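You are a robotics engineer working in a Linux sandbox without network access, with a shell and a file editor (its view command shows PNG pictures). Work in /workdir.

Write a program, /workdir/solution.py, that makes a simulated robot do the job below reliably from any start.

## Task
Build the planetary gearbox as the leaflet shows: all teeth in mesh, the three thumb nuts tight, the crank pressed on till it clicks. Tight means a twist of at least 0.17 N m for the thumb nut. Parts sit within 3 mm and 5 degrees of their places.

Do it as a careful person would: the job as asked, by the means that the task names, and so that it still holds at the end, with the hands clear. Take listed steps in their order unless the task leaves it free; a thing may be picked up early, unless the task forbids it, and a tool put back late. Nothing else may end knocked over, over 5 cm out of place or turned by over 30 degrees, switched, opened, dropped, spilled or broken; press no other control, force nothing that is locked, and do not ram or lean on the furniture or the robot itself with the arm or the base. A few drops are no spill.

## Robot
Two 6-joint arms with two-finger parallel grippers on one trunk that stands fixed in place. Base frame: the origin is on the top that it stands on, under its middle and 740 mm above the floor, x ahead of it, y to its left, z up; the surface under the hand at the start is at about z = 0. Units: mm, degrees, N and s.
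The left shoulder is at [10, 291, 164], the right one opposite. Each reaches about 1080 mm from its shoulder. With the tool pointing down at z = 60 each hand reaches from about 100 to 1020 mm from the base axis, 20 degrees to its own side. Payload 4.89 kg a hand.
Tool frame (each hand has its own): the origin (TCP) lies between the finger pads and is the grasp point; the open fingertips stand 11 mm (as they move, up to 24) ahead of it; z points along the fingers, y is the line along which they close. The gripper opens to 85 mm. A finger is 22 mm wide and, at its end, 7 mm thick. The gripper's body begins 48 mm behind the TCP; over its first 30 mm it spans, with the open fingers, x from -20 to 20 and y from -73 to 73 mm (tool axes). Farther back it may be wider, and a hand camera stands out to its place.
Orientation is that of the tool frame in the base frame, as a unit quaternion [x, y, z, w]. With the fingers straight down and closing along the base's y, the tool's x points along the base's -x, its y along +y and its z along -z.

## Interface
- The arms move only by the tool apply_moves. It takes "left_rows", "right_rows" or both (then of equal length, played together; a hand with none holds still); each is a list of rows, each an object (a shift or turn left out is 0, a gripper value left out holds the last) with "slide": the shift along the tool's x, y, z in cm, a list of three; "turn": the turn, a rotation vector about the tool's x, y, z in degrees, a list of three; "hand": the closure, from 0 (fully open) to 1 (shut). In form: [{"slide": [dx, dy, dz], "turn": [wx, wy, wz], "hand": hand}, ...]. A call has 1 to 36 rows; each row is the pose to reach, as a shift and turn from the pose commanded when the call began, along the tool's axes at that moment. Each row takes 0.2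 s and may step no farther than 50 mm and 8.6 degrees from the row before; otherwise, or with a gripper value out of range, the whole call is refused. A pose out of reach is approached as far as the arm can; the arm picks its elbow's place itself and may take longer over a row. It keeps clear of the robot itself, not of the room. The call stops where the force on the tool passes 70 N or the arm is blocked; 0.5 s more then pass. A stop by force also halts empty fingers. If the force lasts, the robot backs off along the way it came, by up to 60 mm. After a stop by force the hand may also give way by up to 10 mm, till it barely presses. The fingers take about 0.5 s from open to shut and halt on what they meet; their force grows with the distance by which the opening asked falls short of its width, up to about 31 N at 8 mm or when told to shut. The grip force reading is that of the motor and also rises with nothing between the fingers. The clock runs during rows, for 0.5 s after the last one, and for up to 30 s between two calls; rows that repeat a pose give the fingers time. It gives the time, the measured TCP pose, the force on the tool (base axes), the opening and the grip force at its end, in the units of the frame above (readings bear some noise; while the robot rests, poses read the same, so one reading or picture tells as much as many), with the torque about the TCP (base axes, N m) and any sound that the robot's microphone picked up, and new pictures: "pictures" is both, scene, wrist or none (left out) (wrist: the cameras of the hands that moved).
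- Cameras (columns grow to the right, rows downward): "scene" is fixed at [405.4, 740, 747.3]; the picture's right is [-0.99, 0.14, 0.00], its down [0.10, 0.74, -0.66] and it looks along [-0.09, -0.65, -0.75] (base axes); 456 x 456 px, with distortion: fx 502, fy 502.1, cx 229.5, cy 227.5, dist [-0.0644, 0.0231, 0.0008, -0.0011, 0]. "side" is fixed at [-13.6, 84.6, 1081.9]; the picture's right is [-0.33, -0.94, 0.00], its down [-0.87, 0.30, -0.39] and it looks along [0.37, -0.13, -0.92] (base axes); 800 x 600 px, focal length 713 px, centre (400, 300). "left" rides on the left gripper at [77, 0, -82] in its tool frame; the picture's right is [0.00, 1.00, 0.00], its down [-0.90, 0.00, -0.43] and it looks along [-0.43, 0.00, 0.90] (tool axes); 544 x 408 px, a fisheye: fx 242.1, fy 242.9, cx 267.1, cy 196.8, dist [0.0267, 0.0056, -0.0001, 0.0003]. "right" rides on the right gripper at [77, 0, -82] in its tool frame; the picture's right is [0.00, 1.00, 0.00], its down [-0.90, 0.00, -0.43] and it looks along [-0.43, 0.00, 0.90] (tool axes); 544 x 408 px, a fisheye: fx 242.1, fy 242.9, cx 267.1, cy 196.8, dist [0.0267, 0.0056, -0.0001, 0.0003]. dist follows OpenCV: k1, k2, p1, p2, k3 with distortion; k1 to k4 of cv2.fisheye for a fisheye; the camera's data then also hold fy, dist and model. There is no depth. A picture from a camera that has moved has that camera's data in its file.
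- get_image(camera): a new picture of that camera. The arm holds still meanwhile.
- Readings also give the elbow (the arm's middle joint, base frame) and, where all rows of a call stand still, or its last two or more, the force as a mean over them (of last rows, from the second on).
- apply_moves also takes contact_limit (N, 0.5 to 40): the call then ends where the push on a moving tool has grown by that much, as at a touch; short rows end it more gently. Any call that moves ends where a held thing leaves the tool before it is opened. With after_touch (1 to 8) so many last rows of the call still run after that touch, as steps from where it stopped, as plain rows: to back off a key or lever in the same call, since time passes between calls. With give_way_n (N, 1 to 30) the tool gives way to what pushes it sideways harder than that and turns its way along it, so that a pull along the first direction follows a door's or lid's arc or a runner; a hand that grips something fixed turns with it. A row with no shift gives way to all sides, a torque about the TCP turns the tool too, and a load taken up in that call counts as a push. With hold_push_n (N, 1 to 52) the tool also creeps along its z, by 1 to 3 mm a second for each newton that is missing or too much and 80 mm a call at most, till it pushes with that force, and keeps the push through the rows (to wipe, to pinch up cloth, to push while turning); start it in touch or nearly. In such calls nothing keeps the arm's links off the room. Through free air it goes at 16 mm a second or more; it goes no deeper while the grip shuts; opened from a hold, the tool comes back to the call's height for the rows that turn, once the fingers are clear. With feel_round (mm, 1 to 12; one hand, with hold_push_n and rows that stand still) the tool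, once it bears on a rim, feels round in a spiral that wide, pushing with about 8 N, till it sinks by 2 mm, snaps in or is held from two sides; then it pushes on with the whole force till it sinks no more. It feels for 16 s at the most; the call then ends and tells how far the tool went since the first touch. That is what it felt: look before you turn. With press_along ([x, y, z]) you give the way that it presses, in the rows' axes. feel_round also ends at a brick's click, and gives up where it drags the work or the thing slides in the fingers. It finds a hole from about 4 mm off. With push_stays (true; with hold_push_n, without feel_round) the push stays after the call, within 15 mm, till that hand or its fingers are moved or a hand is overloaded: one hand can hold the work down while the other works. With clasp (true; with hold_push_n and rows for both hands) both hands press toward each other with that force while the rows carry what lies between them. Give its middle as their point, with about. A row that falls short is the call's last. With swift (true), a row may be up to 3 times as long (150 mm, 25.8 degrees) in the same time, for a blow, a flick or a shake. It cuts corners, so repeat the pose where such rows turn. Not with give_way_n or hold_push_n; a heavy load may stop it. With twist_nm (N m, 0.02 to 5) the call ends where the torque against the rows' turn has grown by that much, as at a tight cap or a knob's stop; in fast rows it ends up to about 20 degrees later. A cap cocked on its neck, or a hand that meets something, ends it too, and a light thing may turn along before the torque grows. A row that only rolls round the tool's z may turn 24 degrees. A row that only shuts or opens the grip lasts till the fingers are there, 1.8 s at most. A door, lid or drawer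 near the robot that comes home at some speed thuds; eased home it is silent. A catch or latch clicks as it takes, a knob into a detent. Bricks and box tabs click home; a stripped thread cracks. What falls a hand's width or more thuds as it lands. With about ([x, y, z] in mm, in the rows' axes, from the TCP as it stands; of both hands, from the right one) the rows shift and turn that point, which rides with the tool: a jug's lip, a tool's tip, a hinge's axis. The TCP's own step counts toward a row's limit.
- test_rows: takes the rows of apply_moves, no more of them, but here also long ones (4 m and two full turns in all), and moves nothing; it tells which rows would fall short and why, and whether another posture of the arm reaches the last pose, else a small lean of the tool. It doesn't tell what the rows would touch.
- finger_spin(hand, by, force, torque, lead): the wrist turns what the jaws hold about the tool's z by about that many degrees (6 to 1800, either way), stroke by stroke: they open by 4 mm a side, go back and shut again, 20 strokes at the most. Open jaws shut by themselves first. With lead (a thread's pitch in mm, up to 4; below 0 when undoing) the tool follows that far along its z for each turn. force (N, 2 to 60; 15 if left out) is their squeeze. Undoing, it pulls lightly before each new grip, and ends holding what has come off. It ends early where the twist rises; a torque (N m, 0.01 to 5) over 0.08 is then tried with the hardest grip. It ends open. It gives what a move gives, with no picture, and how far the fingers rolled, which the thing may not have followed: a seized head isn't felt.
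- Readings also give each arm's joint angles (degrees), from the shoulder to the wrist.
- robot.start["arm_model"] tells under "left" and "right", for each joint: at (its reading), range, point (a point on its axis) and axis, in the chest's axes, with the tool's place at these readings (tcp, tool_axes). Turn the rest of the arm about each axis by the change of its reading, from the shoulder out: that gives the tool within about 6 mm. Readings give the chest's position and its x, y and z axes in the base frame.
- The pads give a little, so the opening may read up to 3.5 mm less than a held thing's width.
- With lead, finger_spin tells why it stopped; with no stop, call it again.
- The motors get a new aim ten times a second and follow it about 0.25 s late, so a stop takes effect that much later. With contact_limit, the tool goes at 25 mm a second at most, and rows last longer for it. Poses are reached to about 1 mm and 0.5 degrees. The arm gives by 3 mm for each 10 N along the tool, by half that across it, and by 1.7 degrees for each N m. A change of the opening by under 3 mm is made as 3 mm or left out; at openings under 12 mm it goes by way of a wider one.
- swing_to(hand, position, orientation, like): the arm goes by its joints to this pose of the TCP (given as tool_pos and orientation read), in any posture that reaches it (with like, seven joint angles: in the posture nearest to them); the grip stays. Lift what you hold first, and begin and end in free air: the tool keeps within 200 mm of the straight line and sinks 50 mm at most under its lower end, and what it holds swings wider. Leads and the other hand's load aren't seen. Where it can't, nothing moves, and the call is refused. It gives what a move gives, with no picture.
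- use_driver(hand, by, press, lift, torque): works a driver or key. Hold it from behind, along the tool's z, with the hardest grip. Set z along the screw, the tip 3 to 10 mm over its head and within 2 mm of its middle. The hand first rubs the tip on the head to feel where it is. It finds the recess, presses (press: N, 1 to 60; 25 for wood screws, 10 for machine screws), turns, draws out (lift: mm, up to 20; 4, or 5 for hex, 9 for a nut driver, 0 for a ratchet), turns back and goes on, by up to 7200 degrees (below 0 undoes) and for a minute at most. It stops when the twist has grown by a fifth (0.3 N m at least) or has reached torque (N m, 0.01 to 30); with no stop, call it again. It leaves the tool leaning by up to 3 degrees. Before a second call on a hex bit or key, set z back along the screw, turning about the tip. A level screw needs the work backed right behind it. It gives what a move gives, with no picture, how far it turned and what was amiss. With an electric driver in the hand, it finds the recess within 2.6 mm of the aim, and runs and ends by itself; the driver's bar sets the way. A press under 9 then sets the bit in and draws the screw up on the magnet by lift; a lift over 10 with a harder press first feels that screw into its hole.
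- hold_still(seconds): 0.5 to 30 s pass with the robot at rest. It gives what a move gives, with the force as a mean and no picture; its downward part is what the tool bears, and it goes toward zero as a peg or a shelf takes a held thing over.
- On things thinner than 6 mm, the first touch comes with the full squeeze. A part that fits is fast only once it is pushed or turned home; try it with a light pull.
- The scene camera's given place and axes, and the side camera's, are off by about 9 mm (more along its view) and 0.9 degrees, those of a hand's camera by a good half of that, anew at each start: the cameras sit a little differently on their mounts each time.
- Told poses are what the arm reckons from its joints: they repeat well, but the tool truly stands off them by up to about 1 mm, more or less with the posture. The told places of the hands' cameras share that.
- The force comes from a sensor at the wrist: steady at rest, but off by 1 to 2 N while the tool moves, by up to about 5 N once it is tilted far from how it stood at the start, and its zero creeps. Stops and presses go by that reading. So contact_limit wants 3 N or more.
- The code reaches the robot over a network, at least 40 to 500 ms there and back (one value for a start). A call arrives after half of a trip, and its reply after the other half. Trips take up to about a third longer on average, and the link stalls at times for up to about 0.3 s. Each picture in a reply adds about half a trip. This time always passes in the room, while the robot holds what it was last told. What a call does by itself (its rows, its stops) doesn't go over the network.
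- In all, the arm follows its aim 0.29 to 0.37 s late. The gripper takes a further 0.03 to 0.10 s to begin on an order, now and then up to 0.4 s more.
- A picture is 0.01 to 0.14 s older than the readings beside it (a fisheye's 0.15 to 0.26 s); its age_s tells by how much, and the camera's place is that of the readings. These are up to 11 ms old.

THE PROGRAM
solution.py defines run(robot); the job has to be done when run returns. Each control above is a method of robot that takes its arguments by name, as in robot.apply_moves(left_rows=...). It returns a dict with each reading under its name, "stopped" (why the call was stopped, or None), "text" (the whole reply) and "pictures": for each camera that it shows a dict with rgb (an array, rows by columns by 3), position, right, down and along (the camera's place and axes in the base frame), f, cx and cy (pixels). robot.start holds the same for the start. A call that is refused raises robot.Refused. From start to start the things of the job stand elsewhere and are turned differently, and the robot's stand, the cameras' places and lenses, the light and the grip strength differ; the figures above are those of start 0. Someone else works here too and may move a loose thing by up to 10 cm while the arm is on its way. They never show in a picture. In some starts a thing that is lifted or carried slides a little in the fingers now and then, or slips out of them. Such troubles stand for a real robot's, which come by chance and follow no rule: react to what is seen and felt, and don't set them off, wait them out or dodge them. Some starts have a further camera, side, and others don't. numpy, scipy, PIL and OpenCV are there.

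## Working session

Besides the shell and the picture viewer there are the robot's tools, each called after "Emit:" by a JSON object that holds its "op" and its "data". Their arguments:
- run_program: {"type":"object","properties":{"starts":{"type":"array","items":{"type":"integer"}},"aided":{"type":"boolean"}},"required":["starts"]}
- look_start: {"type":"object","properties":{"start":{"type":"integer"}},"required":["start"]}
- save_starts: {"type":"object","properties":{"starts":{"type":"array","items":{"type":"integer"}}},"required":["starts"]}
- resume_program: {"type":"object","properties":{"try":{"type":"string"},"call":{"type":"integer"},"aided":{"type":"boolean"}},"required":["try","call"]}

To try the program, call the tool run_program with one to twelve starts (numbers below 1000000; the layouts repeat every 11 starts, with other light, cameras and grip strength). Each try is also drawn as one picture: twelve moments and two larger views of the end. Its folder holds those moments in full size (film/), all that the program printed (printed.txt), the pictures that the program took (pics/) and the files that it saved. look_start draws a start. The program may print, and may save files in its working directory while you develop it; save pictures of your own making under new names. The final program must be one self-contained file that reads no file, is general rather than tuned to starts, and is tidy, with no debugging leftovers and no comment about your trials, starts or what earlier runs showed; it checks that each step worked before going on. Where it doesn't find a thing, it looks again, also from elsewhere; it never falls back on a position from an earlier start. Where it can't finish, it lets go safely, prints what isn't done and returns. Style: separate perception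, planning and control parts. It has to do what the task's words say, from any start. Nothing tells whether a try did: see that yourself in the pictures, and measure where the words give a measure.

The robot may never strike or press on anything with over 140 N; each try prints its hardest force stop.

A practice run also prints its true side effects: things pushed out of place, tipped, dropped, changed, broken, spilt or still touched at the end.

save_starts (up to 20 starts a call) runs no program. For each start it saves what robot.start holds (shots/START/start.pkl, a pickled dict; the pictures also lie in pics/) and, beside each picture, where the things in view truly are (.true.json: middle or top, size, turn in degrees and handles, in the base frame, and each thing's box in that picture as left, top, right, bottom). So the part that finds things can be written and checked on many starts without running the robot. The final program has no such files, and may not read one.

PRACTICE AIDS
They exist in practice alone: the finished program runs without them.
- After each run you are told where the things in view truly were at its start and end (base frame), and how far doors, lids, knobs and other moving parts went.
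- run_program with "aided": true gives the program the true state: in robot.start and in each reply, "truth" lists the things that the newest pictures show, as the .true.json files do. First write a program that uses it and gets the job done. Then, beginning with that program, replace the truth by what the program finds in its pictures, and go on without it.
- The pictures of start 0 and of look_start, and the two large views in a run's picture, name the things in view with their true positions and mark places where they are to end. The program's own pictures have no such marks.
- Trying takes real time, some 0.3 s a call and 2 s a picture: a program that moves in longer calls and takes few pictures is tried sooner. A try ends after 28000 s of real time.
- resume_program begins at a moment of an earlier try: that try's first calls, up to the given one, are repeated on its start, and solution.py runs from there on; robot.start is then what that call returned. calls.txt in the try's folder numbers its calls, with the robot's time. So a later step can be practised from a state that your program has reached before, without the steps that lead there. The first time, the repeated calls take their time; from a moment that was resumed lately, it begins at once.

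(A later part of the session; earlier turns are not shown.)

```bash
cd /workdir; for s in 4 3; do echo == $s; grep -n "finger_spin\|seated thumb\|#     ring\|SETBACK" runs/021_start$s/trace.txt | awk '/finger_spin/{f=1} f' | sed -e 's/M=\[/M=[/' | cut -c1-400 | head -60; done
```

```text
== 4
579:359 finger_spin {'hand': 'right', 'by': 360.0, 'torque': 0.23, 'lead': 1.0} t=686.2 p=[149.1, 6.8, 81.5] F=[-0.8, -0.2, 0.1] M=[0.01, -0.11, 0.02] w=35.6 g=0.0  fingers rolled: 360.0 | strokes: 3
583:   #     ring gear [207.18 -30.9    9.95] yaw 57.38 tilt 0.00 0.81 683 moved [-0.21  0.26 -0.05]
584:   # seated thumb nut [ 0.18 -0.25  0.33] -0.2 0.93 115
591:   #     ring gear [206.74 -30.4    9.77] yaw 57.21 tilt 0.00 0.81 462 moved [-0.43  0.5  -0.23]
592:   # seated thumb nut [0.19 0.23 0.5 ] -0.1 0.94 119
594:369 finger_spin {'hand': 'left', 'by': 1080.0, 'torque': 0.23, 'lead': 1.0} t=768.7 p=[148.6, 9.3, 80.7] F=[0.0, 0.1, 0.8] M=[-0.01, 0.03, 0.0] w=35.6 g=0.1  fingers rolled: 1080.0 | strokes: 7
600:   #     ring gear [205.6  -29.05   9.78] yaw 56.50 tilt 0.00 0.74 445 moved [-1.14  1.35 -0.22]
601:   # seated thumb nut [-0.22  0.19 -2.28] 0.6 0.9 114
603:376 finger_spin {'hand': 'left', 'by': 1080.0, 'torque': 0.23, 'lead': 1.0} t=839.5 p=[148.1, 10.1, 79.0] F=[-0.1, 0.0, 1.1] M=[-0.01, -0.01, 0.02] w=36.1 g=0.1 STOP the twist at the wrist rose to the torque asked for fingers rolled: 729.0 | strokes: 7 | stopped: the twist at the wrist rose to the torque asked for
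609:   #     ring gear [204.59 -28.34   9.66] yaw 55.67 tilt 0.00 0.77 437 moved [-1.02  0.7  -0.34]
610:   # seated thumb nut [-0.13  0.19 -1.87] 0.1 0.89 113
612:383 finger_spin {'hand': 'left', 'by': 30.0, 'torque': 0.23, 'lead': 1.0} t=862.1 p=[147.5, 11.9, 78.9] F=[0.2, 0.7, 0.7] M=[-0.1, 0.08, 0.01] w=34.7 g=0.0 STOP the twist at the wrist rose to the torque asked for fingers rolled: 1.0 | strokes: 2 | stopped: the twist at the wrist rose to the torque asked for
618:   #     ring gear [204.85 -29.12   9.65] yaw 55.21 tilt 0.00 0.82 427 moved [ 0.26 -0.78 -0.35]
619:   # seated thumb nut [ 0.17 -0.13 -0.41] -0.1 0.89 112
663:   #     ring gear [204.6  -28.98   9.95] yaw 55.34 tilt 0.00 0.81 681 moved [-0.25  0.14 -0.05]
668:   #     ring gear [204.49 -28.89  10.22] yaw 55.34 tilt 0.00 0.85 1127 moved [-0.11  0.09  0.22]
672:425 finger_spin {'hand': 'right', 'by': 360.0, 'torque': 0.23, 'lead': 1.0} t=950.3 p=[198.4, -98.7, 81.4] F=[-1.7, 0.2, 0.1] M=[-0.04, -0.23, 0.02] w=34.7 g=0.1  fingers rolled: 360.0 | strokes: 3
676:   #     ring gear [204.51 -30.23   9.65] yaw 55.46 tilt 0.00 0.82 845 moved [ 0.02 -1.34 -0.35]
677:   # seated thumb nut [ 0.07  0.33 -1.19] -0.4 0.98 125
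682:   #     ring gear [204.6  -29.94   9.88] yaw 55.46 tilt 0.00 0.83 669 moved [ 0.09  0.29 -0.12]
683:   # seated thumb nut [ 0.07  0.09 -0.23] -0.4 0.96 121
685:433 finger_spin {'hand': 'right', 'by': 1080.0, 'torque': 0.23, 'lead': 1.0} t=1031.1 p=[197.6, -99.8, 78.7] F=[-1.7, -0.1, 0.3] M=[-0.01, -0.22, 0.03] w=35.6 g=0.1  fingers rolled: 1080.0 | strokes: 7
691:   #     ring gear [204.23 -31.02   9.94] yaw 55.09 tilt 0.00 0.76 623 moved [-0.37 -1.08 -0.06]
692:   # seated thumb nut [-0.4  -0.45 -2.06] 0.4 0.81 102
694:440 finger_spin {'hand': 'right', 'by': 1080.0, 'torque': 0.23, 'lead': 1.0} t=1101.4 p=[197.5, -100.5, 78.5] F=[-1.1, 0.2, -0.1] M=[-0.05, -0.14, 0.02] w=36.1 g=0.1 STOP the twist at the wrist rose to the torque asked for fingers rolled: 733.0 | strokes: 7 | stopped: the twist at the wrist rose to the torque asked for
700:   #     ring gear [204.99 -32.86   9.93] yaw 52.62 tilt 0.00 0.74 611 moved [ 0.75 -1.84 -0.07]
701:   # seated thumb nut [-0.1  -0.07 -1.65] -0.3 0.86 108
703:447 finger_spin {'hand': 'right', 'by': 30.0, 'torque': 0.23, 'lead': 1.0} t=1124.1 p=[195.4, -102.3, 78.4] F=[-1.9, 0.0, 0.5] M=[-0.01, -0.26, 0.03] w=36.1 g=0.1 STOP the twist at the wrist rose to the torque asked for fingers rolled: 5.0 | strokes: 2 | stopped: the twist at the wrist rose to the torque asked for
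709:   #     ring gear [205.2  -33.24   9.93] yaw 52.78 tilt 0.00 0.77 612 moved [ 0.21 -0.37 -0.07]
710:   # seated thumb nut [-0.01  0.05 -0.03] 1.2 0.94 117
752:   #     ring gear [205.48 -33.69   9.86] yaw 52.74 tilt 0.00 0.82 657 moved [ 0.29 -0.45 -0.14]
757:   #     ring gear [205.21 -33.58   9.92] yaw 52.68 tilt 0.00 0.81 1476 moved [-0.27  0.11 -0.08]
761:487 finger_spin {'hand': 'right', 'by': 360.0, 'torque': 0.23, 'lead': 1.0} t=1198.3 p=[269.8, -7.8, 81.9] F=[-1.7, 0.0, -0.7] M=[0.0, -0.23, 0.02] w=36.1 g=0.0  fingers rolled: 360.0 | strokes: 3
765:   #     ring gear [205.86 -33.64   9.89] yaw 52.59 tilt 0.00 0.77 612 moved [ 0.65 -0.06 -0.11]
766:   # seated thumb nut [ 0.34 -0.02 -0.08] -0.1 0.98 125
773:   #     ring gear [205.87 -32.36   9.86] yaw 52.47 tilt 0.00 0.82 878 moved [ 0.02  1.28 -0.14]
774:   # seated thumb nut [-0.03 -0.47 -0.68] 0.5 0.98 124
776:497 finger_spin {'hand': 'left', 'by': 1080.0, 'torque': 0.23, 'lead': 1.0} t=1278.9 p=[270.3, -6.6, 78.2] F=[-0.4, 0.7, 0.1] M=[-0.08, -0.01, -0.01] w=36.1 g=0.1  fingers rolled: 1080.0 | strokes: 7
784:   #     ring gear [206.33 -33.07   9.86] yaw 52.65 tilt 0.00 0.78 804 moved [ 0.45 -0.71 -0.14]
785:   # seated thumb nut [-0.22 -0.18 -2.44] -0.2 0.94 119
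787:506 finger_spin {'hand': 'right', 'by': 1080.0, 'torque': 0.23, 'lead': 1.0} t=1354.5 p=[270.5, -7.6, 77.7] F=[-1.5, 0.2, -0.2] M=[-0.04, -0.18, 0.01] w=34.7 g=0.0 STOP the twist at the wrist rose to the torque asked for fingers rolled: 733.0 | strokes: 7 | stopped: the twist at the wrist rose to the torque asked for
795:   #     ring gear [206.88 -32.4    9.71] yaw 52.37 tilt 0.00 0.83 882 moved [ 0.56  0.67 -0.29]
796:   # seated thumb nut [-0.06 -0.07 -2.31] -0.2 0.97 123
798:515 finger_spin {'hand': 'left', 'by': 30.0, 'torque': 0.23, 'lead': 1.0} t=1386.1 p=[270.6, -6.0, 77.3] F=[0.4, 0.5, 0.4] M=[-0.06, 0.08, 0.0] w=36.1 g=0.0 STOP the twist at the wrist rose to the torque asked for fingers rolled: 9.0 | strokes: 2 | stopped: the twist at the wrist rose to the torque asked for
804:   #     ring gear [206.8  -31.89   9.79] yaw 52.71 tilt 0.00 0.82 839 moved [-0.08  0.51 -0.21]
805:   # seated thumb nut [ 0.12  0.21 -0.25] 0.0 0.97 122
807:522 finger_spin {'hand': 'left', 'by': 30.0, 'torque': 0.23, 'lead': 1.0} t=1408.2 p=[271.2, -6.5, 76.6] F=[0.2, 0.9, 0.2] M=[-0.12, 0.06, 0.02] w=35.3 g=0.0 STOP the twist at the wrist rose to the torque asked for fingers rolled: 0.0 | strokes: 2 | stopped: the twist at the wrist rose to the torque asked for
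813:   #     ring gear [206.52 -30.94   9.84] yaw 51.38 tilt 0.00 0.79 827 moved [-0.28  0.95 -0.16]
814:   # seated thumb nut [ 0.17 -0.04 -0.23] 0.1 1.0 126
822:   #     ring gear [206.95 -31.06   9.93] yaw 51.34 tilt 0.00 0.81 1403 moved [ 0.42 -0.12 -0.07]
892:   #     ring gear [206.89 -31.57   9.82] yaw 51.60 tilt 0.00 0.76 798 moved [-0.06 -0.51 -0.18]
897:   #     ring gear [207.   -31.65   9.9 ] yaw 51.58 tilt 0.00 0.78 1384 moved [ 0.12 -0.08 -0.1 ]
904:   #     ring gear [207.   -31.55   9.82] yaw 51.54 tilt 0.00 0.79 664 moved [ 0.    0.1  -0.18]
910:   #     ring gear [206.93 -31.49   9.84] yaw 51.64 tilt 0.00 0.81 681 moved [-0.07  0.06 -0.16]
919:   #     ring gear [206.92 -31.59   9.83] yaw 51.58 tilt 0.00 0.79 719 moved [-0.01 -0.1  -0.17]
== 3
540:333 finger_spin {'hand': 'right', 'by': 360.0, 'torque': 0.23, 'lead': 1.0} t=718.9 p=[277.8, 24.0, 82.2] F=[0.2, 0.0, -0.6] M=[0.01, 0.05, 0.01] w=35.6 g=0.0  fingers rolled: 360.0 | strokes: 4
544:   #     ring gear [314.94 -34.61  10.  ] yaw 31.69 tilt 0.00 0.83 846 moved [-0.81  0.25 -0.  ]
545:   # seated thumb nut [ 0.92 -0.29 -0.32] 0.3 0.98 122
552:   #     ring gear [314.97 -35.09  10.14] yaw 31.64 tilt 0.00 0.79 606 moved [ 0.03 -0.49  0.14]
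553:   # seated thumb nut [ 0.18 -0.12  1.39] 0.5 0.95 121
555:343 finger_spin {'hand': 'left', 'by': 1080.0, 'torque': 0.23, 'lead': 1.0} t=804.1 p=[277.7, 25.2, 79.8] F=[0.1, 0.3, -0.6] M=[-0.03, 0.01, 0.0] w=35.6 g=0.0  fingers rolled: 1080.0 | strokes: 7
563:   #     ring gear [314.79 -34.53   9.97] yaw 31.70 tilt 0.00 0.83 844 moved [-0.17  0.56 -0.03]
564:   # seated thumb nut [ 0.45 -0.64 -3.74] 0.3 0.92 115
566:352 finger_spin {'hand': 'right', 'by': 1080.0, 'torque': 0.23, 'lead': 1.0} t=884.5 p=[277.5, 24.8, 77.4] F=[0.3, 0.4, -0.1] M=[-0.04, 0.06, 0.01] w=35.6 g=0.1 STOP the twist at the wrist rose to the torque asked for fingers rolled: 748.0 | strokes: 7 | stopped: the twist at the wrist rose to the torque asked for
574:   #     ring gear [313.03 -34.96   9.99] yaw 30.55 tilt 0.00 0.79 633 moved [-1.76 -0.43 -0.01]
575:   # seated thumb nut [-0.14  0.83 -1.65] 0.0 0.88 110
577:361 finger_spin {'hand': 'left', 'by': 30.0, 'torque': 0.23, 'lead': 1.0} t=919.3 p=[276.9, 25.6, 78.8] F=[0.5, 0.4, -0.3] M=[-0.05, 0.06, 0.02] w=36.0 g=0.0 STOP the twist at the wrist rose to the torque asked for fingers rolled: 16.0 | strokes: 2 | stopped: the twist at the wrist rose to the torque asked for
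583:   #     ring gear [312.87 -35.18  10.23] yaw 29.65 tilt 0.00 0.78 638 moved [-0.16 -0.23  0.23]
584:   # seated thumb nut [-0.13  0.16 -0.08] -0.5 0.75 95
586:368 finger_spin {'hand': 'left', 'by': 30.0, 'torque': 0.23, 'lead': 1.0} t=937.8 p=[277.7, 25.7, 78.7] F=[0.8, 0.0, -0.5] M=[0.01, 0.11, 0.01] w=35.3 g=0.0  fingers rolled: 30.0 | strokes: 1
592:   #     ring gear [312.58 -35.15  10.05] yaw 29.53 tilt 0.00 0.76 610 moved [-0.3   0.03  0.05]
593:   # seated thumb nut [ 0.26 -0.13 -0.32] 0.3 0.77 98
595:375 finger_spin {'hand': 'left', 'by': 1080.0, 'torque': 0.23, 'lead': 1.0} t=964.8 p=[278.1, 26.0, 78.2] F=[0.8, -0.2, -0.2] M=[0.05, 0.11, 0.0] w=35.3 g=0.1 STOP the twist at the wrist rose to the torque asked for fingers rolled: 34.0 | strokes: 2 | stopped: the twist at the wrist rose to the torque asked for
601:   #     ring gear [306.5  -37.76  10.28] yaw 23.85 tilt 0.00 0.73 647 moved [-6.08 -2.6   0.28]
602:   # seated thumb nut [0.02 0.   0.37] 0.0 0.77 98
604:382 finger_spin {'hand': 'left', 'by': 30.0, 'torque': 0.23, 'lead': 1.0} t=990.5 p=[277.6, 27.0, 78.9] F=[1.4, -0.7, -0.5] M=[0.13, 0.19, 0.03] w=35.3 g=0.1 STOP the twist at the wrist rose to the torque asked for fingers rolled: 0.0 | strokes: 2 | stopped: the twist at the wrist rose to the torque asked for
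607:   # SETBACK the thumb nut does not get tight checkpoint 384
612:   #     ring gear [304.7  -38.42  10.2 ] yaw 21.60 tilt 0.00 0.78 652 moved [-1.81 -0.66  0.2 ]
613:   # seated thumb nut [-0.09  0.02 -0.41] -0.8 0.72 91
615:389 finger_spin {'hand': 'left', 'by': 1080.0, 'torque': 0.23, 'lead': 1.0} t=1015.4 p=[279.2, 27.2, 78.5] F=[-0.4, -0.6, -1.1] M=[0.1, -0.05, 0.03] w=35.3 g=0.2 STOP the twist at the wrist rose to the torque asked for fingers rolled: 0.0 | strokes: 2 | stopped: the twist at the wrist rose to the torque asked for
621:   #     ring gear [303.1  -39.18  10.22] yaw 19.33 tilt 0.00 0.76 615 moved [-1.6  -0.76  0.22]
622:   # seated thumb nut [ 0.26 -0.12  0.62] -0.6 0.81 102
662:   # SETBACK a part slipped out of the right hand checkpoint 422
687:   # SETBACK the thumb nut is not where it was checkpoint 439
701:   # SETBACK there is no way to bring the thumb nut to its seat checkpoint 449
704:   # SETBACK there is no way to bring the thumb nut to its seat checkpoint 450
706:   # SETBACK there is no way to bring the thumb nut to its seat checkpoint 450
708:   # SETBACK there is no way to bring the thumb nut to its seat checkpoint 450
710:   # SETBACK there is no way to bring the thumb nut to its seat checkpoint 450
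712:   # SETBACK there is no way to bring the thumb nut to its seat checkpoint 450
714:   # SETBACK there is no way to bring the thumb nut to its seat checkpoint 450
```

```bash
cd /workdir; ls runs/021_start4 runs/021_start4/film | head -70
```

```text
runs/021_start4:
calls.txt
ck126.pkl
ck149.pkl
ck172.pkl
ck193.pkl
ck230.pkl
ck248.pkl
ck255.pkl
ck276.pkl
ck297.pkl
ck318.pkl
ck339.pkl
ck362.pkl
ck388.pkl
ck428.pkl
ck452.pkl
ck490.pkl
ck527.pkl
ck591.pkl
ck601.pkl
ck65.pkl
ck89.pkl
film
film.png
pics
printed.txt
rec.pkl
solution.py
trace.txt

runs/021_start4/film:
00_0s.png
01_37s.png
02_78s.png
03_141s.png
04_218s.png
05_307s.png
06_435s.png
07_598s.png
08_840s.png
09_1101s.png
10_1354s.png
11_1545s.png
watchdog in dev/tail.py done (2100 s total, 400 s without call)
```

View /workdir/runs/021_start4/film.png

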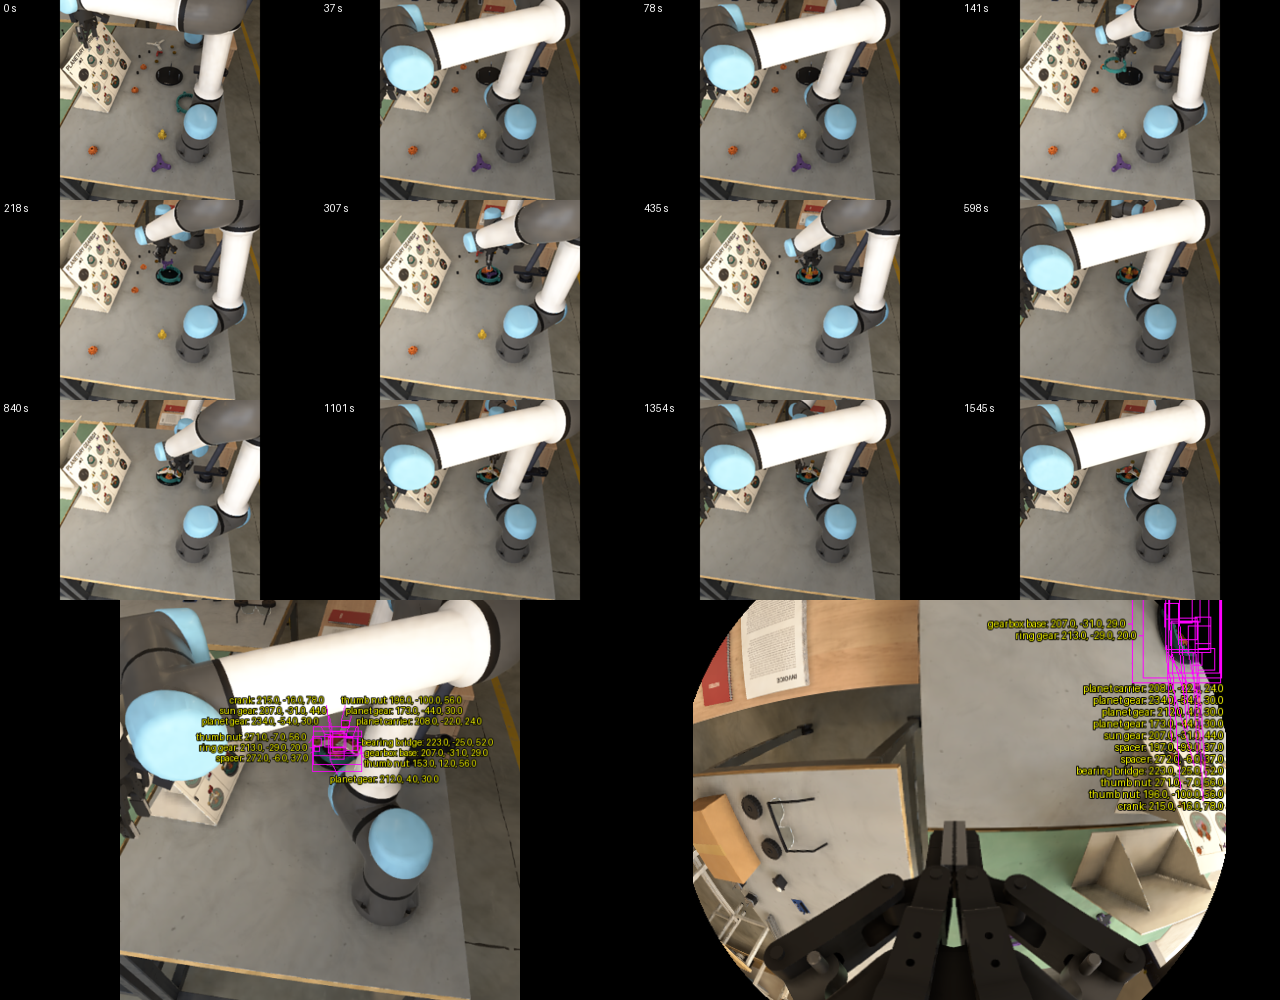

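View /workdir/runs/021_start0/film.png

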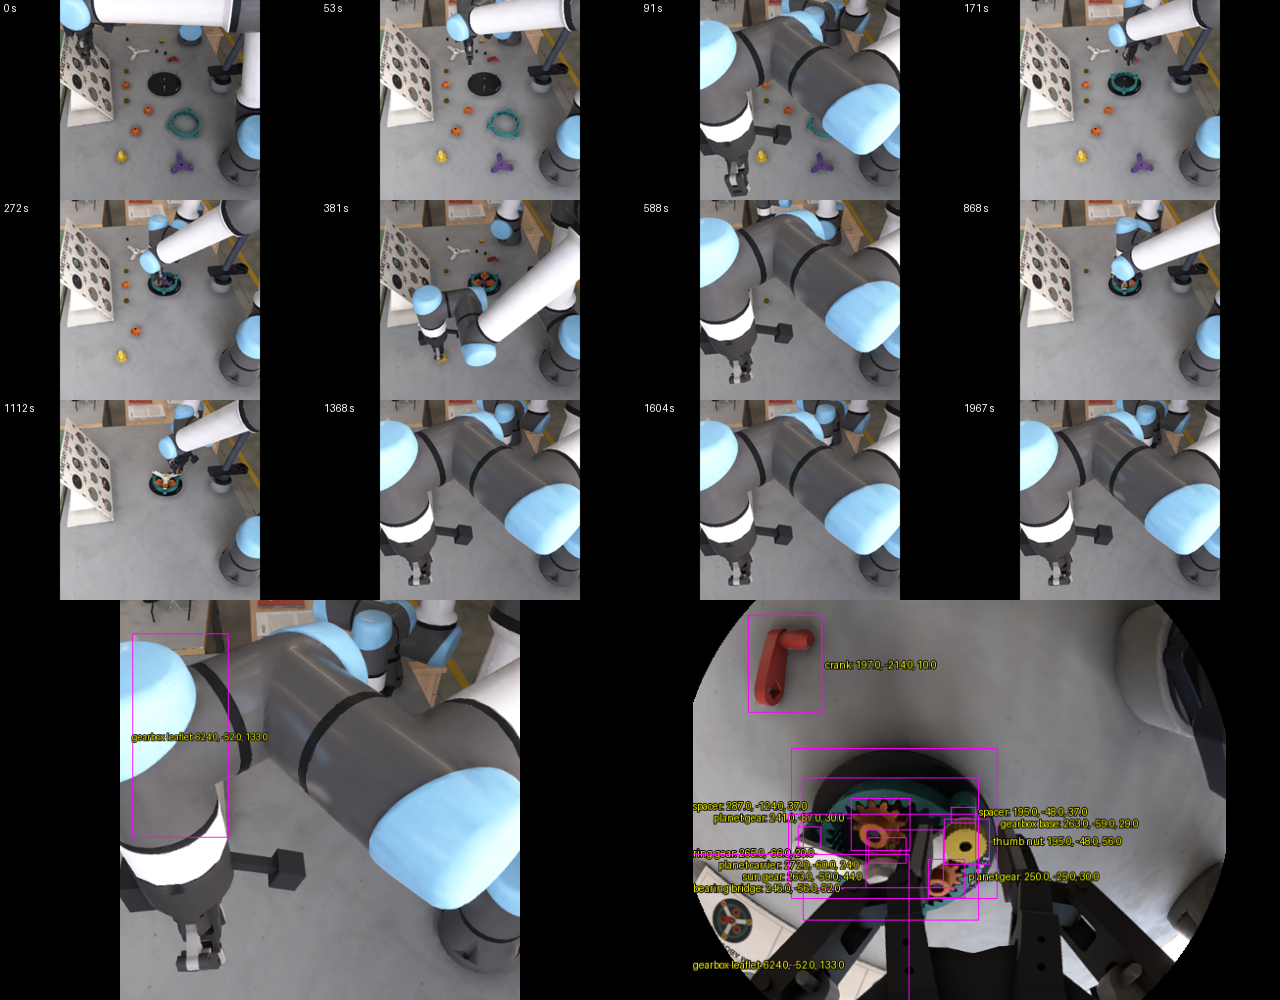

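```bash
cd /workdir; for s in 1 2 3; do echo == $s; grep -n "=====\|SETBACK" runs/021_start$s/trace.txt | cut -c1-110 | awk '/SETBACK|thumb/' | head -14; done; L=$(grep -n "slipped out" runs/021_start3/trace.txt | head -1 | cut -d: -f1); sed -n "$((L-12)),$((L+42))p" runs/021_start3/trace.txt | cut -c1-330
```

```text
== 1
526:   # ===== (10, 0) thumb nut checkpoint 322
546:   # SETBACK a part slipped out of the left hand checkpoint 336
548:   # ===== (10, 0) thumb nut checkpoint 337
560:   # SETBACK there is no way to bring the thumb nut to its seat checkpoint 346
562:   # ===== (10, 0) thumb nut checkpoint 347
563:   # SETBACK there is no way to bring the thumb nut to its seat checkpoint 347
564:   # ===== (10, 0) thumb nut checkpoint 347
565:   # SETBACK there is no way to bring the thumb nut to its seat checkpoint 347
566:   # ===== (10, 0) thumb nut checkpoint 347
567:   # SETBACK there is no way to bring the thumb nut to its seat checkpoint 347
568:   # ===== (10, 0) thumb nut checkpoint 347
569:   # SETBACK there is no way to bring the thumb nut to its seat checkpoint 347
570:   # ===== (10, 0) thumb nut checkpoint 347
571:   # SETBACK there is no way to bring the thumb nut to its seat checkpoint 347
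== 2
517:   # ===== (10, 0) thumb nut checkpoint 319
535:   # SETBACK a part slipped out of the left hand checkpoint 331
538:   # ===== (10, 0) thumb nut checkpoint 333
550:   # SETBACK there is no way to bring the thumb nut to its seat checkpoint 342
552:   # ===== (10, 0) thumb nut checkpoint 343
553:   # SETBACK there is no way to bring the thumb nut to its seat checkpoint 343
554:   # ===== (10, 0) thumb nut checkpoint 343
555:   # SETBACK there is no way to bring the thumb nut to its seat checkpoint 343
556:   # ===== (10, 0) thumb nut checkpoint 343
557:   # SETBACK there is no way to bring the thumb nut to its seat checkpoint 343
558:   # ===== (10, 0) thumb nut checkpoint 343
559:   # SETBACK there is no way to bring the thumb nut to its seat checkpoint 343
560:   # ===== (10, 0) thumb nut checkpoint 343
561:   # SETBACK there is no way to bring the thumb nut to its seat checkpoint 343
== 3
511:   # ===== (10, 0) thumb nut checkpoint 314
546:   # ===== (11, 0) thumb nut checkpoint 336
607:   # SETBACK the thumb nut does not get tight checkpoint 384
608:   # ===== (11, 0) thumb nut checkpoint 384
623:   # ===== (11, 1) thumb nut checkpoint 394
662:   # SETBACK a part slipped out of the right hand checkpoint 422
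665:   # ===== (11, 1) thumb nut checkpoint 424
687:   # SETBACK the thumb nut is not where it was checkpoint 439
689:   # ===== (11, 1) thumb nut checkpoint 440
701:   # SETBACK there is no way to bring the thumb nut to its seat checkpoint 449
703:   # ===== (11, 1) thumb nut checkpoint 450
704:   # SETBACK there is no way to bring the thumb nut to its seat checkpoint 450
705:   # ===== (11, 1) thumb nut checkpoint 450
706:   # SETBACK there is no way to bring the thumb nut to its seat checkpoint 450
415 get_image {'camera': 'right'}  
   # top fit [ 240.41 -240.54   -0.06] yaw 0.32 tilt 0.00 1.0 130
   # plan thumb nut right True part [ 240.41 -240.54   -0.06] yaw 0.32 tilt 0.00 pick yaw 0 tilt 0 goal [257.32 -91.57  50.  ] yaw 60.00 tilt 0.00 tilt 0
416 test_rows {'right_rows': 2}  every row is in reach
417 apply_moves {'right_rows': 4} t=1071.5 p=[241.1, -241.2, 71.9] F=[0.9, -0.2, -0.7] M=[0.03, 0.13, 0.01] w=35.6 g=0.0  
418 get_image {'camera': 'right'}  
   # both fit [ 240.4  -240.62    0.36] yaw 0.30 tilt 0.00 0.98 252 close 0.98 123
419 apply_moves {'right_rows': 12, 'contact_limit': 6.0} t=1075.7 p=[240.6, -240.4, 27.4] F=[0.3, 0.5, -0.1] M=[-0.05, 0.05, 0.03] w=35.6 g=0.0  
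420 apply_moves {'right_rows': 1} t=1077.0 p=[240.5, -240.4, 27.4] F=[0.3, 0.2, 0.3] M=[-0.05, 0.09, 0.03] w=23.1 g=31.8  
421 get_image {'camera': 'right'}  
   # gripped 23.1 23.5 seen [-0.72 -0.43  0.02] [ 0.03 -1.85  0.01] 0.98 53 apart 0.57
422 apply_moves {'right_rows': 6} t=1079.3 p=[240.2, -240.5, 71.4] F=[0.2, 0.2, -0.4] M=[-0.04, 0.04, 0.01] w=0.0 g=22.6 STOP stopped in row 5 (right hand): the held thing left the tool; the commanded pose is now the measured one 
   # SETBACK a part slipped out of the right hand checkpoint 422
423 apply_moves {'right_rows': 1} t=1080.7 p=[240.2, -240.5, 71.2] F=[0.2, 0.3, -0.5] M=[-0.04, 0.02, 0.01] w=30.7 g=0.1  
424 apply_moves {'right_rows': 7} t=1083.0 p=[239.9, -240.2, 120.1] F=[1.1, 0.0, -1.0] M=[0.0, 0.16, 0.02] w=30.7 g=0.0  
   # ===== (11, 1) thumb nut checkpoint 424
425 test_rows {'right_rows': 3}  every row is in reach
426 apply_moves {'right_rows': 5} t=1085.5 p=[291.5, -241.1, 207.4] F=[0.5, 0.3, -0.7] M=[-0.04, 0.08, 0.02] w=30.7 g=0.0  
427 get_image {'camera': 'right'}  
   # new thumb nut [ 240.19 -240.95   -0.01] yaw 0.14 tilt 0.00 0.97 1
428 test_rows {'right_rows': 4}  every row is in reach
429 apply_moves {'right_rows': 6} t=1088.9 p=[301.7, -240.4, 100.1] F=[0.5, 0.0, 0.1] M=[-0.01, 0.08, 0.04] w=30.7 g=0.1  
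430 get_image {'camera': 'right'}  
431 test_rows {'right_rows': 10}  every row is in reach
432 apply_moves {'right_rows': 12} t=1093.3 p=[238.6, -245.3, 80.5] F=[1.1, 0.4, -0.4] M=[-0.05, 0.18, 0.03] w=30.7 g=0.0  
433 get_image {'camera': 'right'}  
   # examined thumb nut [ 240.35 -240.58   -0.09] yaw -2.59 tilt 0.00 0.98 254
   # plan thumb nut right True part [ 240.35 -240.58   -0.09] yaw -2.59 tilt 0.00 pick yaw 72 tilt 0 goal [257.32 -91.57  50.  ] yaw 0.00 tilt 0.00 tilt 0
434 test_rows {'right_rows': 3}  every row is in reach
435 apply_moves {'right_rows': 5} t=1098.6 p=[259.7, -181.0, 90.1] F=[0.9, 0.0, -0.7] M=[0.0, 0.13, 0.02] w=30.7 g=0.1  
436 get_image {'camera': 'right'}  
   # top fit [ 240.32 -240.5    -0.08] yaw -2.60 tilt 0.00 1.0 128
   # plan thumb nut right True part [ 240.32 -240.5    -0.08] yaw -2.60 tilt 0.00 pick yaw 72 tilt 0 goal [257.32 -91.57  50.  ] yaw 0.00 tilt 0.00 tilt 0
437 test_rows {'right_rows': 2}  every row is in reach
438 apply_moves {'right_rows': 4} t=1104.7 p=[240.0, -240.2, 71.8] F=[0.6, 0.1, 0.2] M=[-0.01, 0.08, 0.03] w=36.0 g=0.2  
439 get_image {'camera': 'right'}  
   # both fit [ 240.32 -240.5    -0.16] yaw -2.58 tilt 0.00 0.5 127 close 0.0 0
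   # SETBACK the thumb nut is not where it was checkpoint 439
440 apply_moves {'right_rows': 7} t=1107.8 p=[240.0, -240.2, 120.0] F=[0.6, -0.1, -0.5] M=[0.01, 0.1, 0.02] w=36.0 g=0.1  
   # ===== (11, 1) thumb nut checkpoint 440
441 test_rows {'right_rows': 3}  every row is in reach
442 apply_moves {'right_rows': 5} t=1110.2 p=[256.5, -191.2, 207.2] F=[0.8, -0.4, -0.6] M=[0.05, 0.11, 0.0] w=36.0 g=0.1  
443 get_image {'camera': 'right'}  
   # new thumb nut [ 146.14 -221.41   -0.02] yaw 0.10 tilt 0.00 0.97 1
444 test_rows {'right_rows': 5}  every row is in reach
445 apply_moves {'right_rows': 7} t=1113.8 p=[164.6, -162.9, 99.9] F=[0.4, 0.4, 0.2] M=[-0.04, 0.06, 0.03] w=36.0 g=0.1  
446 get_image {'camera': 'right'}  
447 test_rows {'right_rows': 10}  every row is in reach
448 apply_moves {'right_rows': 12} t=1118.2 p=[150.1, -224.2, 80.0] F=[0.3, 0.8, -0.4] M=[-0.11, 0.05, 0.02] w=36.0 g=0.0  
449 get_image {'camera': 'right'}  
   # examined thumb nut [ 145.95 -220.86   15.68] yaw 4.58 tilt 180.00 0.98 257
   # SETBACK there is no way to bring the thumb nut to its seat checkpoint 449
450 apply_moves {'right_rows': 6} t=1123.2 p=[150.0, -224.2, 119.8] F=[1.6, 0.4, -0.3] M=[-0.03, 0.24, 0.01] w=36.0 g=0.0  
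   # ===== (11, 1) thumb nut checkpoint 450
   # SETBACK there is no way to bring the thumb nut to its seat checkpoint 450
```

```bash
cd /workdir; sed -n '84,175p' runs/021_start6/trace.txt | cut -c1-360; cat dev/load.py
```

```text
   # plan ring gear left True part [322.03 189.08  -0.5 ] yaw 28.58 tilt 0.00 pick yaw -6 tilt 0 goal [275.15  -0.31  10.  ] yaw 41.32 tilt 0.00 tilt 0
66 test_rows {'right_rows': 17}  every row is in reach
67 apply_moves {'right_rows': 19} t=143.5 p=[479.6, -520.1, 329.8] F=[0.1, 0.0, -0.1] M=[-0.01, 0.02, 0.02] w=85.3 g=0.0  
68 test_rows {'left_rows': 13}  every row is in reach
69 apply_moves {'left_rows': 15} t=148.0 p=[383.0, 181.6, 117.1] F=[-0.1, 0.6, -0.7] M=[-0.09, -0.01, 0.01] w=85.3 g=0.0  
70 get_image {'camera': 'left'}  
   # top fit [322.58 189.67  -0.57] yaw 28.64 tilt 0.00 0.84 1407
   # plan ring gear left True part [322.58 189.67  -0.57] yaw 28.64 tilt 0.00 pick yaw -6 tilt 0 goal [275.15  -0.31  10.  ] yaw 41.32 tilt 0.00 tilt 0
71 test_rows {'left_rows': 3}  every row is in reach
72 apply_moves {'left_rows': 5} t=154.7 p=[329.4, 246.0, 71.9] F=[-0.3, 0.1, -0.1] M=[0.0, -0.04, 0.01] w=23.9 g=0.0  
73 get_image {'camera': 'left'}  
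   # both fit [322.75 189.69  -0.26] yaw 28.61 tilt 0.00 0.84 2552 close 0.85 1167
74 apply_moves {'left_rows': 12, 'contact_limit': 6.0} t=159.5 p=[329.4, 246.6, 27.7] F=[-0.4, 0.4, 0.1] M=[-0.05, -0.05, 0.01] w=23.9 g=0.0  
75 apply_moves {'left_rows': 1} t=160.9 p=[329.4, 246.6, 27.8] F=[0.1, 0.1, 0.0] M=[0.01, 0.03, 0.02] w=12.0 g=42.6  
76 get_image {'camera': 'left'}  
   # gripped 12.0 12.0 seen [-0.75  0.31  0.21] [ 0.23 -0.04 -0.24] 0.81 760 apart 0.73
77 apply_moves {'left_rows': 6} t=164.3 p=[329.1, 246.6, 72.8] F=[-0.3, -0.2, -1.0] M=[0.06, -0.02, -0.01] w=12.0 g=42.7  
78 test_rows {'left_rows': 11}  every row is in reach
79 apply_moves {'left_rows': 13} t=168.4 p=[337.7, 7.1, 102.8] F=[-0.3, 0.5, -0.1] M=[-0.05, -0.04, 0.02] w=12.0 g=42.7  
80 get_image {'camera': 'left'}  
   # in hand [-0.01  0.06 -0.22] [-0.09  0.01 -0.17] 0.91 850 apart 0.2
   #     base [275.14  -1.5    0.54] yaw 40.91 tilt 0.01 0.8 265 moved [-0.01 -1.19  0.54]
81 test_rows {'left_rows': 3}  every row is in reach
82 apply_moves {'left_rows': 5} t=172.2 p=[270.0, 55.1, 110.0] F=[0.1, 0.1, -0.6] M=[0.02, 0.03, 0.02] w=12.0 g=42.5  
83 get_image {'camera': 'left'}  
   # in hand [-0.02  0.1  -0.28] [-0.18 -0.02 -0.26] 0.87 810 apart 0.27
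   #     base [275.17  -1.35   0.01] yaw 43.02 tilt 0.00 0.85 353 moved [0.03 0.15 0.01]
84 apply_moves {'left_rows': 6, 'contact_limit': 5.0} t=176.0 p=[267.0, 54.9, 88.6] F=[-0.3, -0.5, -0.9] M=[0.11, -0.04, 0.02] w=12.0 g=42.4  
85 apply_moves {'left_rows': 36, 'contact_limit': 5.0} t=178.3 p=[267.3, 55.1, 85.7] F=[0.4, 0.2, 0.8] M=[-0.03, 0.08, 0.02] w=12.0 g=42.3 STOP stopped in row 7 (left hand): the force on the tool changed by as much as was asked; the commanded pose now lies on the row's line, as far along as the tool got 
   # stopped at 58.1 [-0.1  -0.37]
86 apply_moves {'left_rows': 8, 'hold_push_n': 9.0, 'feel_round': 2.5} t=184.7 p=[267.3, 58.6, 73.5] F=[0.4, -0.6, 0.1] M=[0.06, -0.04, 0.02] w=12.0 g=42.2 STOP stopped in row 8 (left hand): it sank and bears again, or is held from two sides; the commanded pose is now the measured one the left tool went since the first touch: [-0.1, 3.6, -12.2]
87 apply_moves {'left_rows': 36, 'contact_limit': 5.0} t=186.4 p=[267.3, 58.6, 73.6] F=[0.3, -0.5, 0.6] M=[0.05, -0.01, 0.01] w=12.0 g=42.7 STOP stopped in row 4 (left hand): the force on the tool changed by as much as was asked; the commanded pose now lies on the row's line, as far along as the tool got 
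   # stopped at 52.73 [0.66 0.43]
   # SETBACK the ring gear does not go down onto its seat checkpoint 87
88 apply_moves {'left_rows': 5} t=188.5 p=[266.8, 58.7, 103.0] F=[0.5, 0.0, -6.3] M=[0.35, 0.07, 0.0] w=12.0 g=43.0  
89 test_rows {'left_rows': 9}  every row is in reach
90 apply_moves {'left_rows': 11} t=192.3 p=[329.8, 248.2, 77.4] F=[-3.2, 4.8, 7.2] M=[-0.36, -0.31, -0.1] w=12.0 g=42.6  
91 apply_moves {'left_rows': 11, 'contact_limit': 5.0} t=193.8 p=[329.9, 248.2, 75.8] F=[-0.5, 0.0, -4.0] M=[-0.08, -0.15, 0.04] w=12.0 g=42.9 STOP stopped in row 3 (left hand): the force on the tool changed by as much as was asked; the commanded pose now lies on the row's line, as far along as the tool got 
92 apply_moves {'left_rows': 1} t=195.4 p=[329.8, 248.3, 75.1] F=[0.3, 0.5, -0.4] M=[-0.09, 0.04, 0.02] w=23.9 g=0.1  
93 apply_moves {'left_rows': 6} t=197.8 p=[329.0, 248.7, 119.9] F=[0.5, 0.4, -0.1] M=[-0.06, 0.09, 0.01] w=23.9 g=0.0  
   # ===== (0, 0) ring gear checkpoint 93
   # plan ring gear left True part [322.75 189.69   0.  ] yaw 28.61 tilt 0.00 pick yaw -6 tilt 0 goal [275.17  -1.35  10.  ] yaw 43.02 tilt 0.00 tilt 0
94 test_rows {'left_rows': 3}  every row is in reach
95 apply_moves {'left_rows': 5} t=201.8 p=[383.1, 182.8, 117.3] F=[-0.3, 0.6, -0.6] M=[-0.09, -0.03, 0.01] w=23.9 g=0.0  
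96 get_image {'camera': 'left'}  
   # top fit [312.92 180.98   0.67] yaw 33.37 tilt 0.00 0.11 188
   # SETBACK the ring gear is not where it was checkpoint 96
97 apply_moves {'left_rows': 3} t=206.4 p=[383.2, 182.5, 120.3] F=[-0.1, 0.7, -0.4] M=[-0.1, 0.02, -0.01] w=23.9 g=0.1  
   # ===== (0, 0) ring gear checkpoint 97
98 test_rows {'left_rows': 3}  every row is in reach
99 apply_moves {'left_rows': 5} t=209.0 p=[374.9, 183.9, 207.3] F=[-0.2, 0.3, -0.2] M=[-0.06, -0.03, 0.0] w=23.9 g=0.0  
100 get_image {'camera': 'left'}  
101 test_rows {'left_rows': 17}  every row is in reach
102 apply_moves {'left_rows': 19} t=215.2 p=[302.6, 236.8, 207.4] F=[0.2, 0.2, 0.1] M=[-0.04, 0.03, 0.0] w=23.9 g=0.1  
103 get_image {'camera': 'left'}  
104 test_rows {'left_rows': 16}  every row is in reach
105 apply_moves {'left_rows': 18} t=221.2 p=[480.4, 519.8, 330.2] F=[-0.7, 0.0, -0.2] M=[0.01, -0.1, 0.02] w=23.9 g=0.1  
106 apply_moves {'left_rows': 3} t=222.9 p=[480.3, 519.5, 330.2] F=[-0.7, -0.1, 0.2] M=[0.02, -0.09, 0.01] w=84.8 g=0.0  
107 apply_moves {'right_rows': 3} t=224.6 p=[479.6, -520.0, 329.9] F=[-0.1, 0.4, -0.5] M=[-0.07, -0.03, 0.03] w=85.3 g=0.1  
108 apply_moves {'left_rows': 8} t=227.3 p=[519.9, 329.8, 329.9] F=[-0.3, 0.4, 0.2] M=[-0.05, -0.03, 0.02] w=84.8 g=0.1  
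109 get_image {'camera': 'left'}  
110 apply_moves {'left_rows': 10} t=231.3 p=[539.5, 90.0, 329.4] F=[-0.2, 0.6, -0.4] M=[-0.07, -0.01, 0.02] w=84.8 g=0.0  
111 get_image {'camera': 'left'}  
112 apply_moves {'left_rows': 10} t=235.1 p=[280.2, 89.2, 329.4] F=[0.2, 0.2, -0.1] M=[-0.03, 0.05, 0.02] w=84.8 g=0.0  
113 get_image {'camera': 'left'}  
114 apply_moves {'left_rows': 11} t=239.1 p=[299.7, 329.8, 329.4] F=[-0.7, 0.1, 0.2] M=[0.0, -0.1, 0.01] w=84.8 g=0.0  
115 get_image {'camera': 'left'}  
116 apply_moves {'left_rows': 9} t=242.7 p=[359.1, 540.3, 328.9] F=[-0.1, -0.4, -0.5] M=[0.05, -0.02, 0.01] w=84.8 g=0.1  
117 get_image {'camera': 'left'}  
118 apply_moves {'left_rows': 6} t=245.6 p=[480.4, 519.6, 329.4] F=[-0.8, 0.6, 0.0] M=[-0.09, -0.11, 0.01] w=84.8 g=0.1  
119 apply_moves {'right_rows': 8} t=248.3 p=[520.0, -330.5, 330.3] F=[-0.3, -0.8, -0.1] M=[0.07, -0.01, 0.03] w=85.3 g=0.0  
120 get_image {'camera': 'right'}  
121 apply_moves {'right_rows': 10} t=252.1 p=[539.9, -90.3, 330.2] F=[0.0, -0.9, 0.0] M=[0.08, 0.02, 0.02] w=85.3 g=0.2  
122 get_image {'camera': 'right'}  
123 apply_moves {'right_rows': 10} t=255.9 p=[280.0, -90.0, 330.0] F=[0.5, -0.1, -0.1] M=[0.0, 0.08, 0.01] w=85.3 g=0.0  
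124 get_image {'camera': 'right'}  
125 apply_moves {'right_rows': 11} t=259.8 p=[299.6, -329.9, 329.8] F=[0.3, 0.3, 0.2] M=[-0.07, 0.05, 0.0] w=85.3 g=0.1  
126 get_image {'camera': 'right'}  
127 apply_moves {'right_rows': 9} t=263.4 p=[359.6, -539.8, 330.1] F=[0.1, 0.4, -0.2] M=[-0.09, 0.02, 0.0] w=85.3 g=0.0  
128 get_image {'camera': 'right'}  
129 apply_moves {'right_rows': 6} t=266.4 p=[480.2, -520.1, 329.6] F=[-0.1, -0.2, -0.6] M=[0.01, -0.01, 0.01] w=85.3 g=0.0  
   # SETBACK no ring gear is to be seen checkpoint 129
   # ===== (0, 0) ring gear checkpoint 129
130 test_rows {'left_rows': 18}  every row is in reach
131 apply_moves {'left_rows': 20} t=274.7 p=[325.6, -1.6, 206.6] F=[0.4, 0.6, -0.4] M=[-0.08, 0.06, 0.02] w=84.8 g=0.1  
132 get_image {'camera': 'left'}  
133 test_rows {'left_rows': 17}  every row is in reach
134 apply_moves {'left_rows': 19} t=281.1 p=[249.3, 43.2, 207.4] F=[0.7, 0.1, 0.1] M=[-0.01, 0.12, 0.01] w=84.8 g=0.0  
135 get_image {'camera': 'left'}  
136 test_rows {'left_rows': 17}  every row is in reach
137 apply_moves {'left_rows': 19} t=287.4 p=[479.4, 520.0, 330.7] F=[-0.1, 0.0, -0.6] M=[0.01, -0.02, 0.0] w=84.8 g=0.0  
138 apply_moves {'left_rows': 3} t=289.1 p=[479.5, 519.9, 330.6] F=[0.0, 0.3, -0.7] M=[-0.03, -0.01, 0.01] w=84.8 g=0.0  
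import glob,pickle,sys,time
_src=''.join(open(f).read() for f in sorted(glob.glob('/workdir/dev/src/*.py')))
open('/tmp/_all.py','w').write(_src)
exec(compile(_src,'/tmp/_all.py','exec'))
import vis
np.set_printoptions(suppress=True,precision=2,linewidth=170)
def overlay(view,things,size=300,pad=14,others=(),reach=2):
    es=[visible_edges(t,view,others,t.kind.creases) for t in things]
    uv=np.vstack([e[1] for e in es]); cr=np.concatenate([e[3] for e in es])
    if not len(uv): return np.zeros((10,10,3),np.uint8)
    lo=np.maximum(uv.min(0).astype(int)-pad,0); hi=uv.max(0).astype(int)+pad
    sc=size/max(hi-lo)
    rgb=np.clip(view.image*170*(0.6+0.4*view.free[...,None]),0,255).astype(np.uint8)
    im=cv2.resize(rgb[lo[1]:hi[1],lo[0]:hi[0]],None,fx=sc,fy=sc,interpolation=cv2.INTER_CUBIC)
    for p,c in zip((uv-lo+.5)*sc-.5,cr):
        x,y=np.round(p).astype(int)
        if 0<=y<im.shape[0] and 0<=x<im.shape[1]: im[max(y-1,0):y+1,max(x-1,0):x+1]=(255,0,255) if c else (0,255,0)
    return im
def show(T): return f'{T[:3,3].round(2)} yaw {yaw_of(T):.2f} tilt {tilt_of(T):.2f}'
def unpack(r):
    r=dict(r)
    if r.get('pictures'): r['pictures']={k:{**p,'rgb':cv2.imdecode(p['rgb'],1)} for k,p in r['pictures'].items()}
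    return r
def load_rec(name):
    s,log=pickle.load(open(glob.glob(f'/workdir/runs/{name}*/rec.pkl')[0] if '_' not in name else f'/workdir/runs/{name}/rec.pkl','rb')); return unpack(s),log
def tool_of(r,h):
    t=pose(r[h+'_tool_pos']); t[:3,:3]=Rotation.from_quat(r[h+'_orientation']).as_matrix(); return t
def ck_views(name,ck):
    d=pickle.load(open(ck,'rb')); M={h:Mount(*d['mounts'][h]) for h in HANDS}; s,log=load_rec(name); last=s; out={}
    for i,(n,kw,r) in enumerate(log,1):
        if n=='get_image':
            h=kw['camera']; out[i]=(lambda r=r,h=h,last=last: View(unpack(r)['pictures'][h],M[h],tool_of(last,h),last[h+'_grip_width'],np.zeros((0,4))))
        elif 'left_tool_pos' in r: last=r
    return out,d
def rec_views(name):
    """{call number: (hand, View)}"""
    s,log=load_rec(name); M={}; last=s; out={}
    for i,(n,kw,r) in enumerate(log,1):
        if n=='get_image':
            h=kw['camera']; p=unpack(r)['pictures'][h]
            if h not in M:
                T=pose(s[h+'_tool_pos']); T[:3,:3]=Rotation.from_quat(s[h+'_orientation']).as_matrix(); M[h]=Mount(inverse(T)@camera_pose(p))
            else: out[i]=(h,View(p,M[h],tool_of(last,h),last[h+'_grip_width'],np.zeros((0,4))))
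        elif 'left_tool_pos' in r: last=r
    return out,M
def note(*a): print('   #',*a)
def rgb(view): return np.clip(view.image*170*(0.6+0.4*view.free[...,None]),0,255).astype(np.uint8)
K={k.name:k for k in LOOSE_KINDS}
def zoom(v,p,w,n=400,gain=150):
    c=v.project(np.array(p,float)); h=w*v.pixels_per_mm(np.array(p,float))/2
    M=np.array([[2*h/n,0,c[0]-h],[0,2*h/n,c[1]-h]])
    return cv2.warpAffine(np.clip(v.image*gain,0,255).astype(np.uint8),M,(n,n),flags=cv2.INTER_CUBIC|cv2.WARP_INVERSE_MAP)
```

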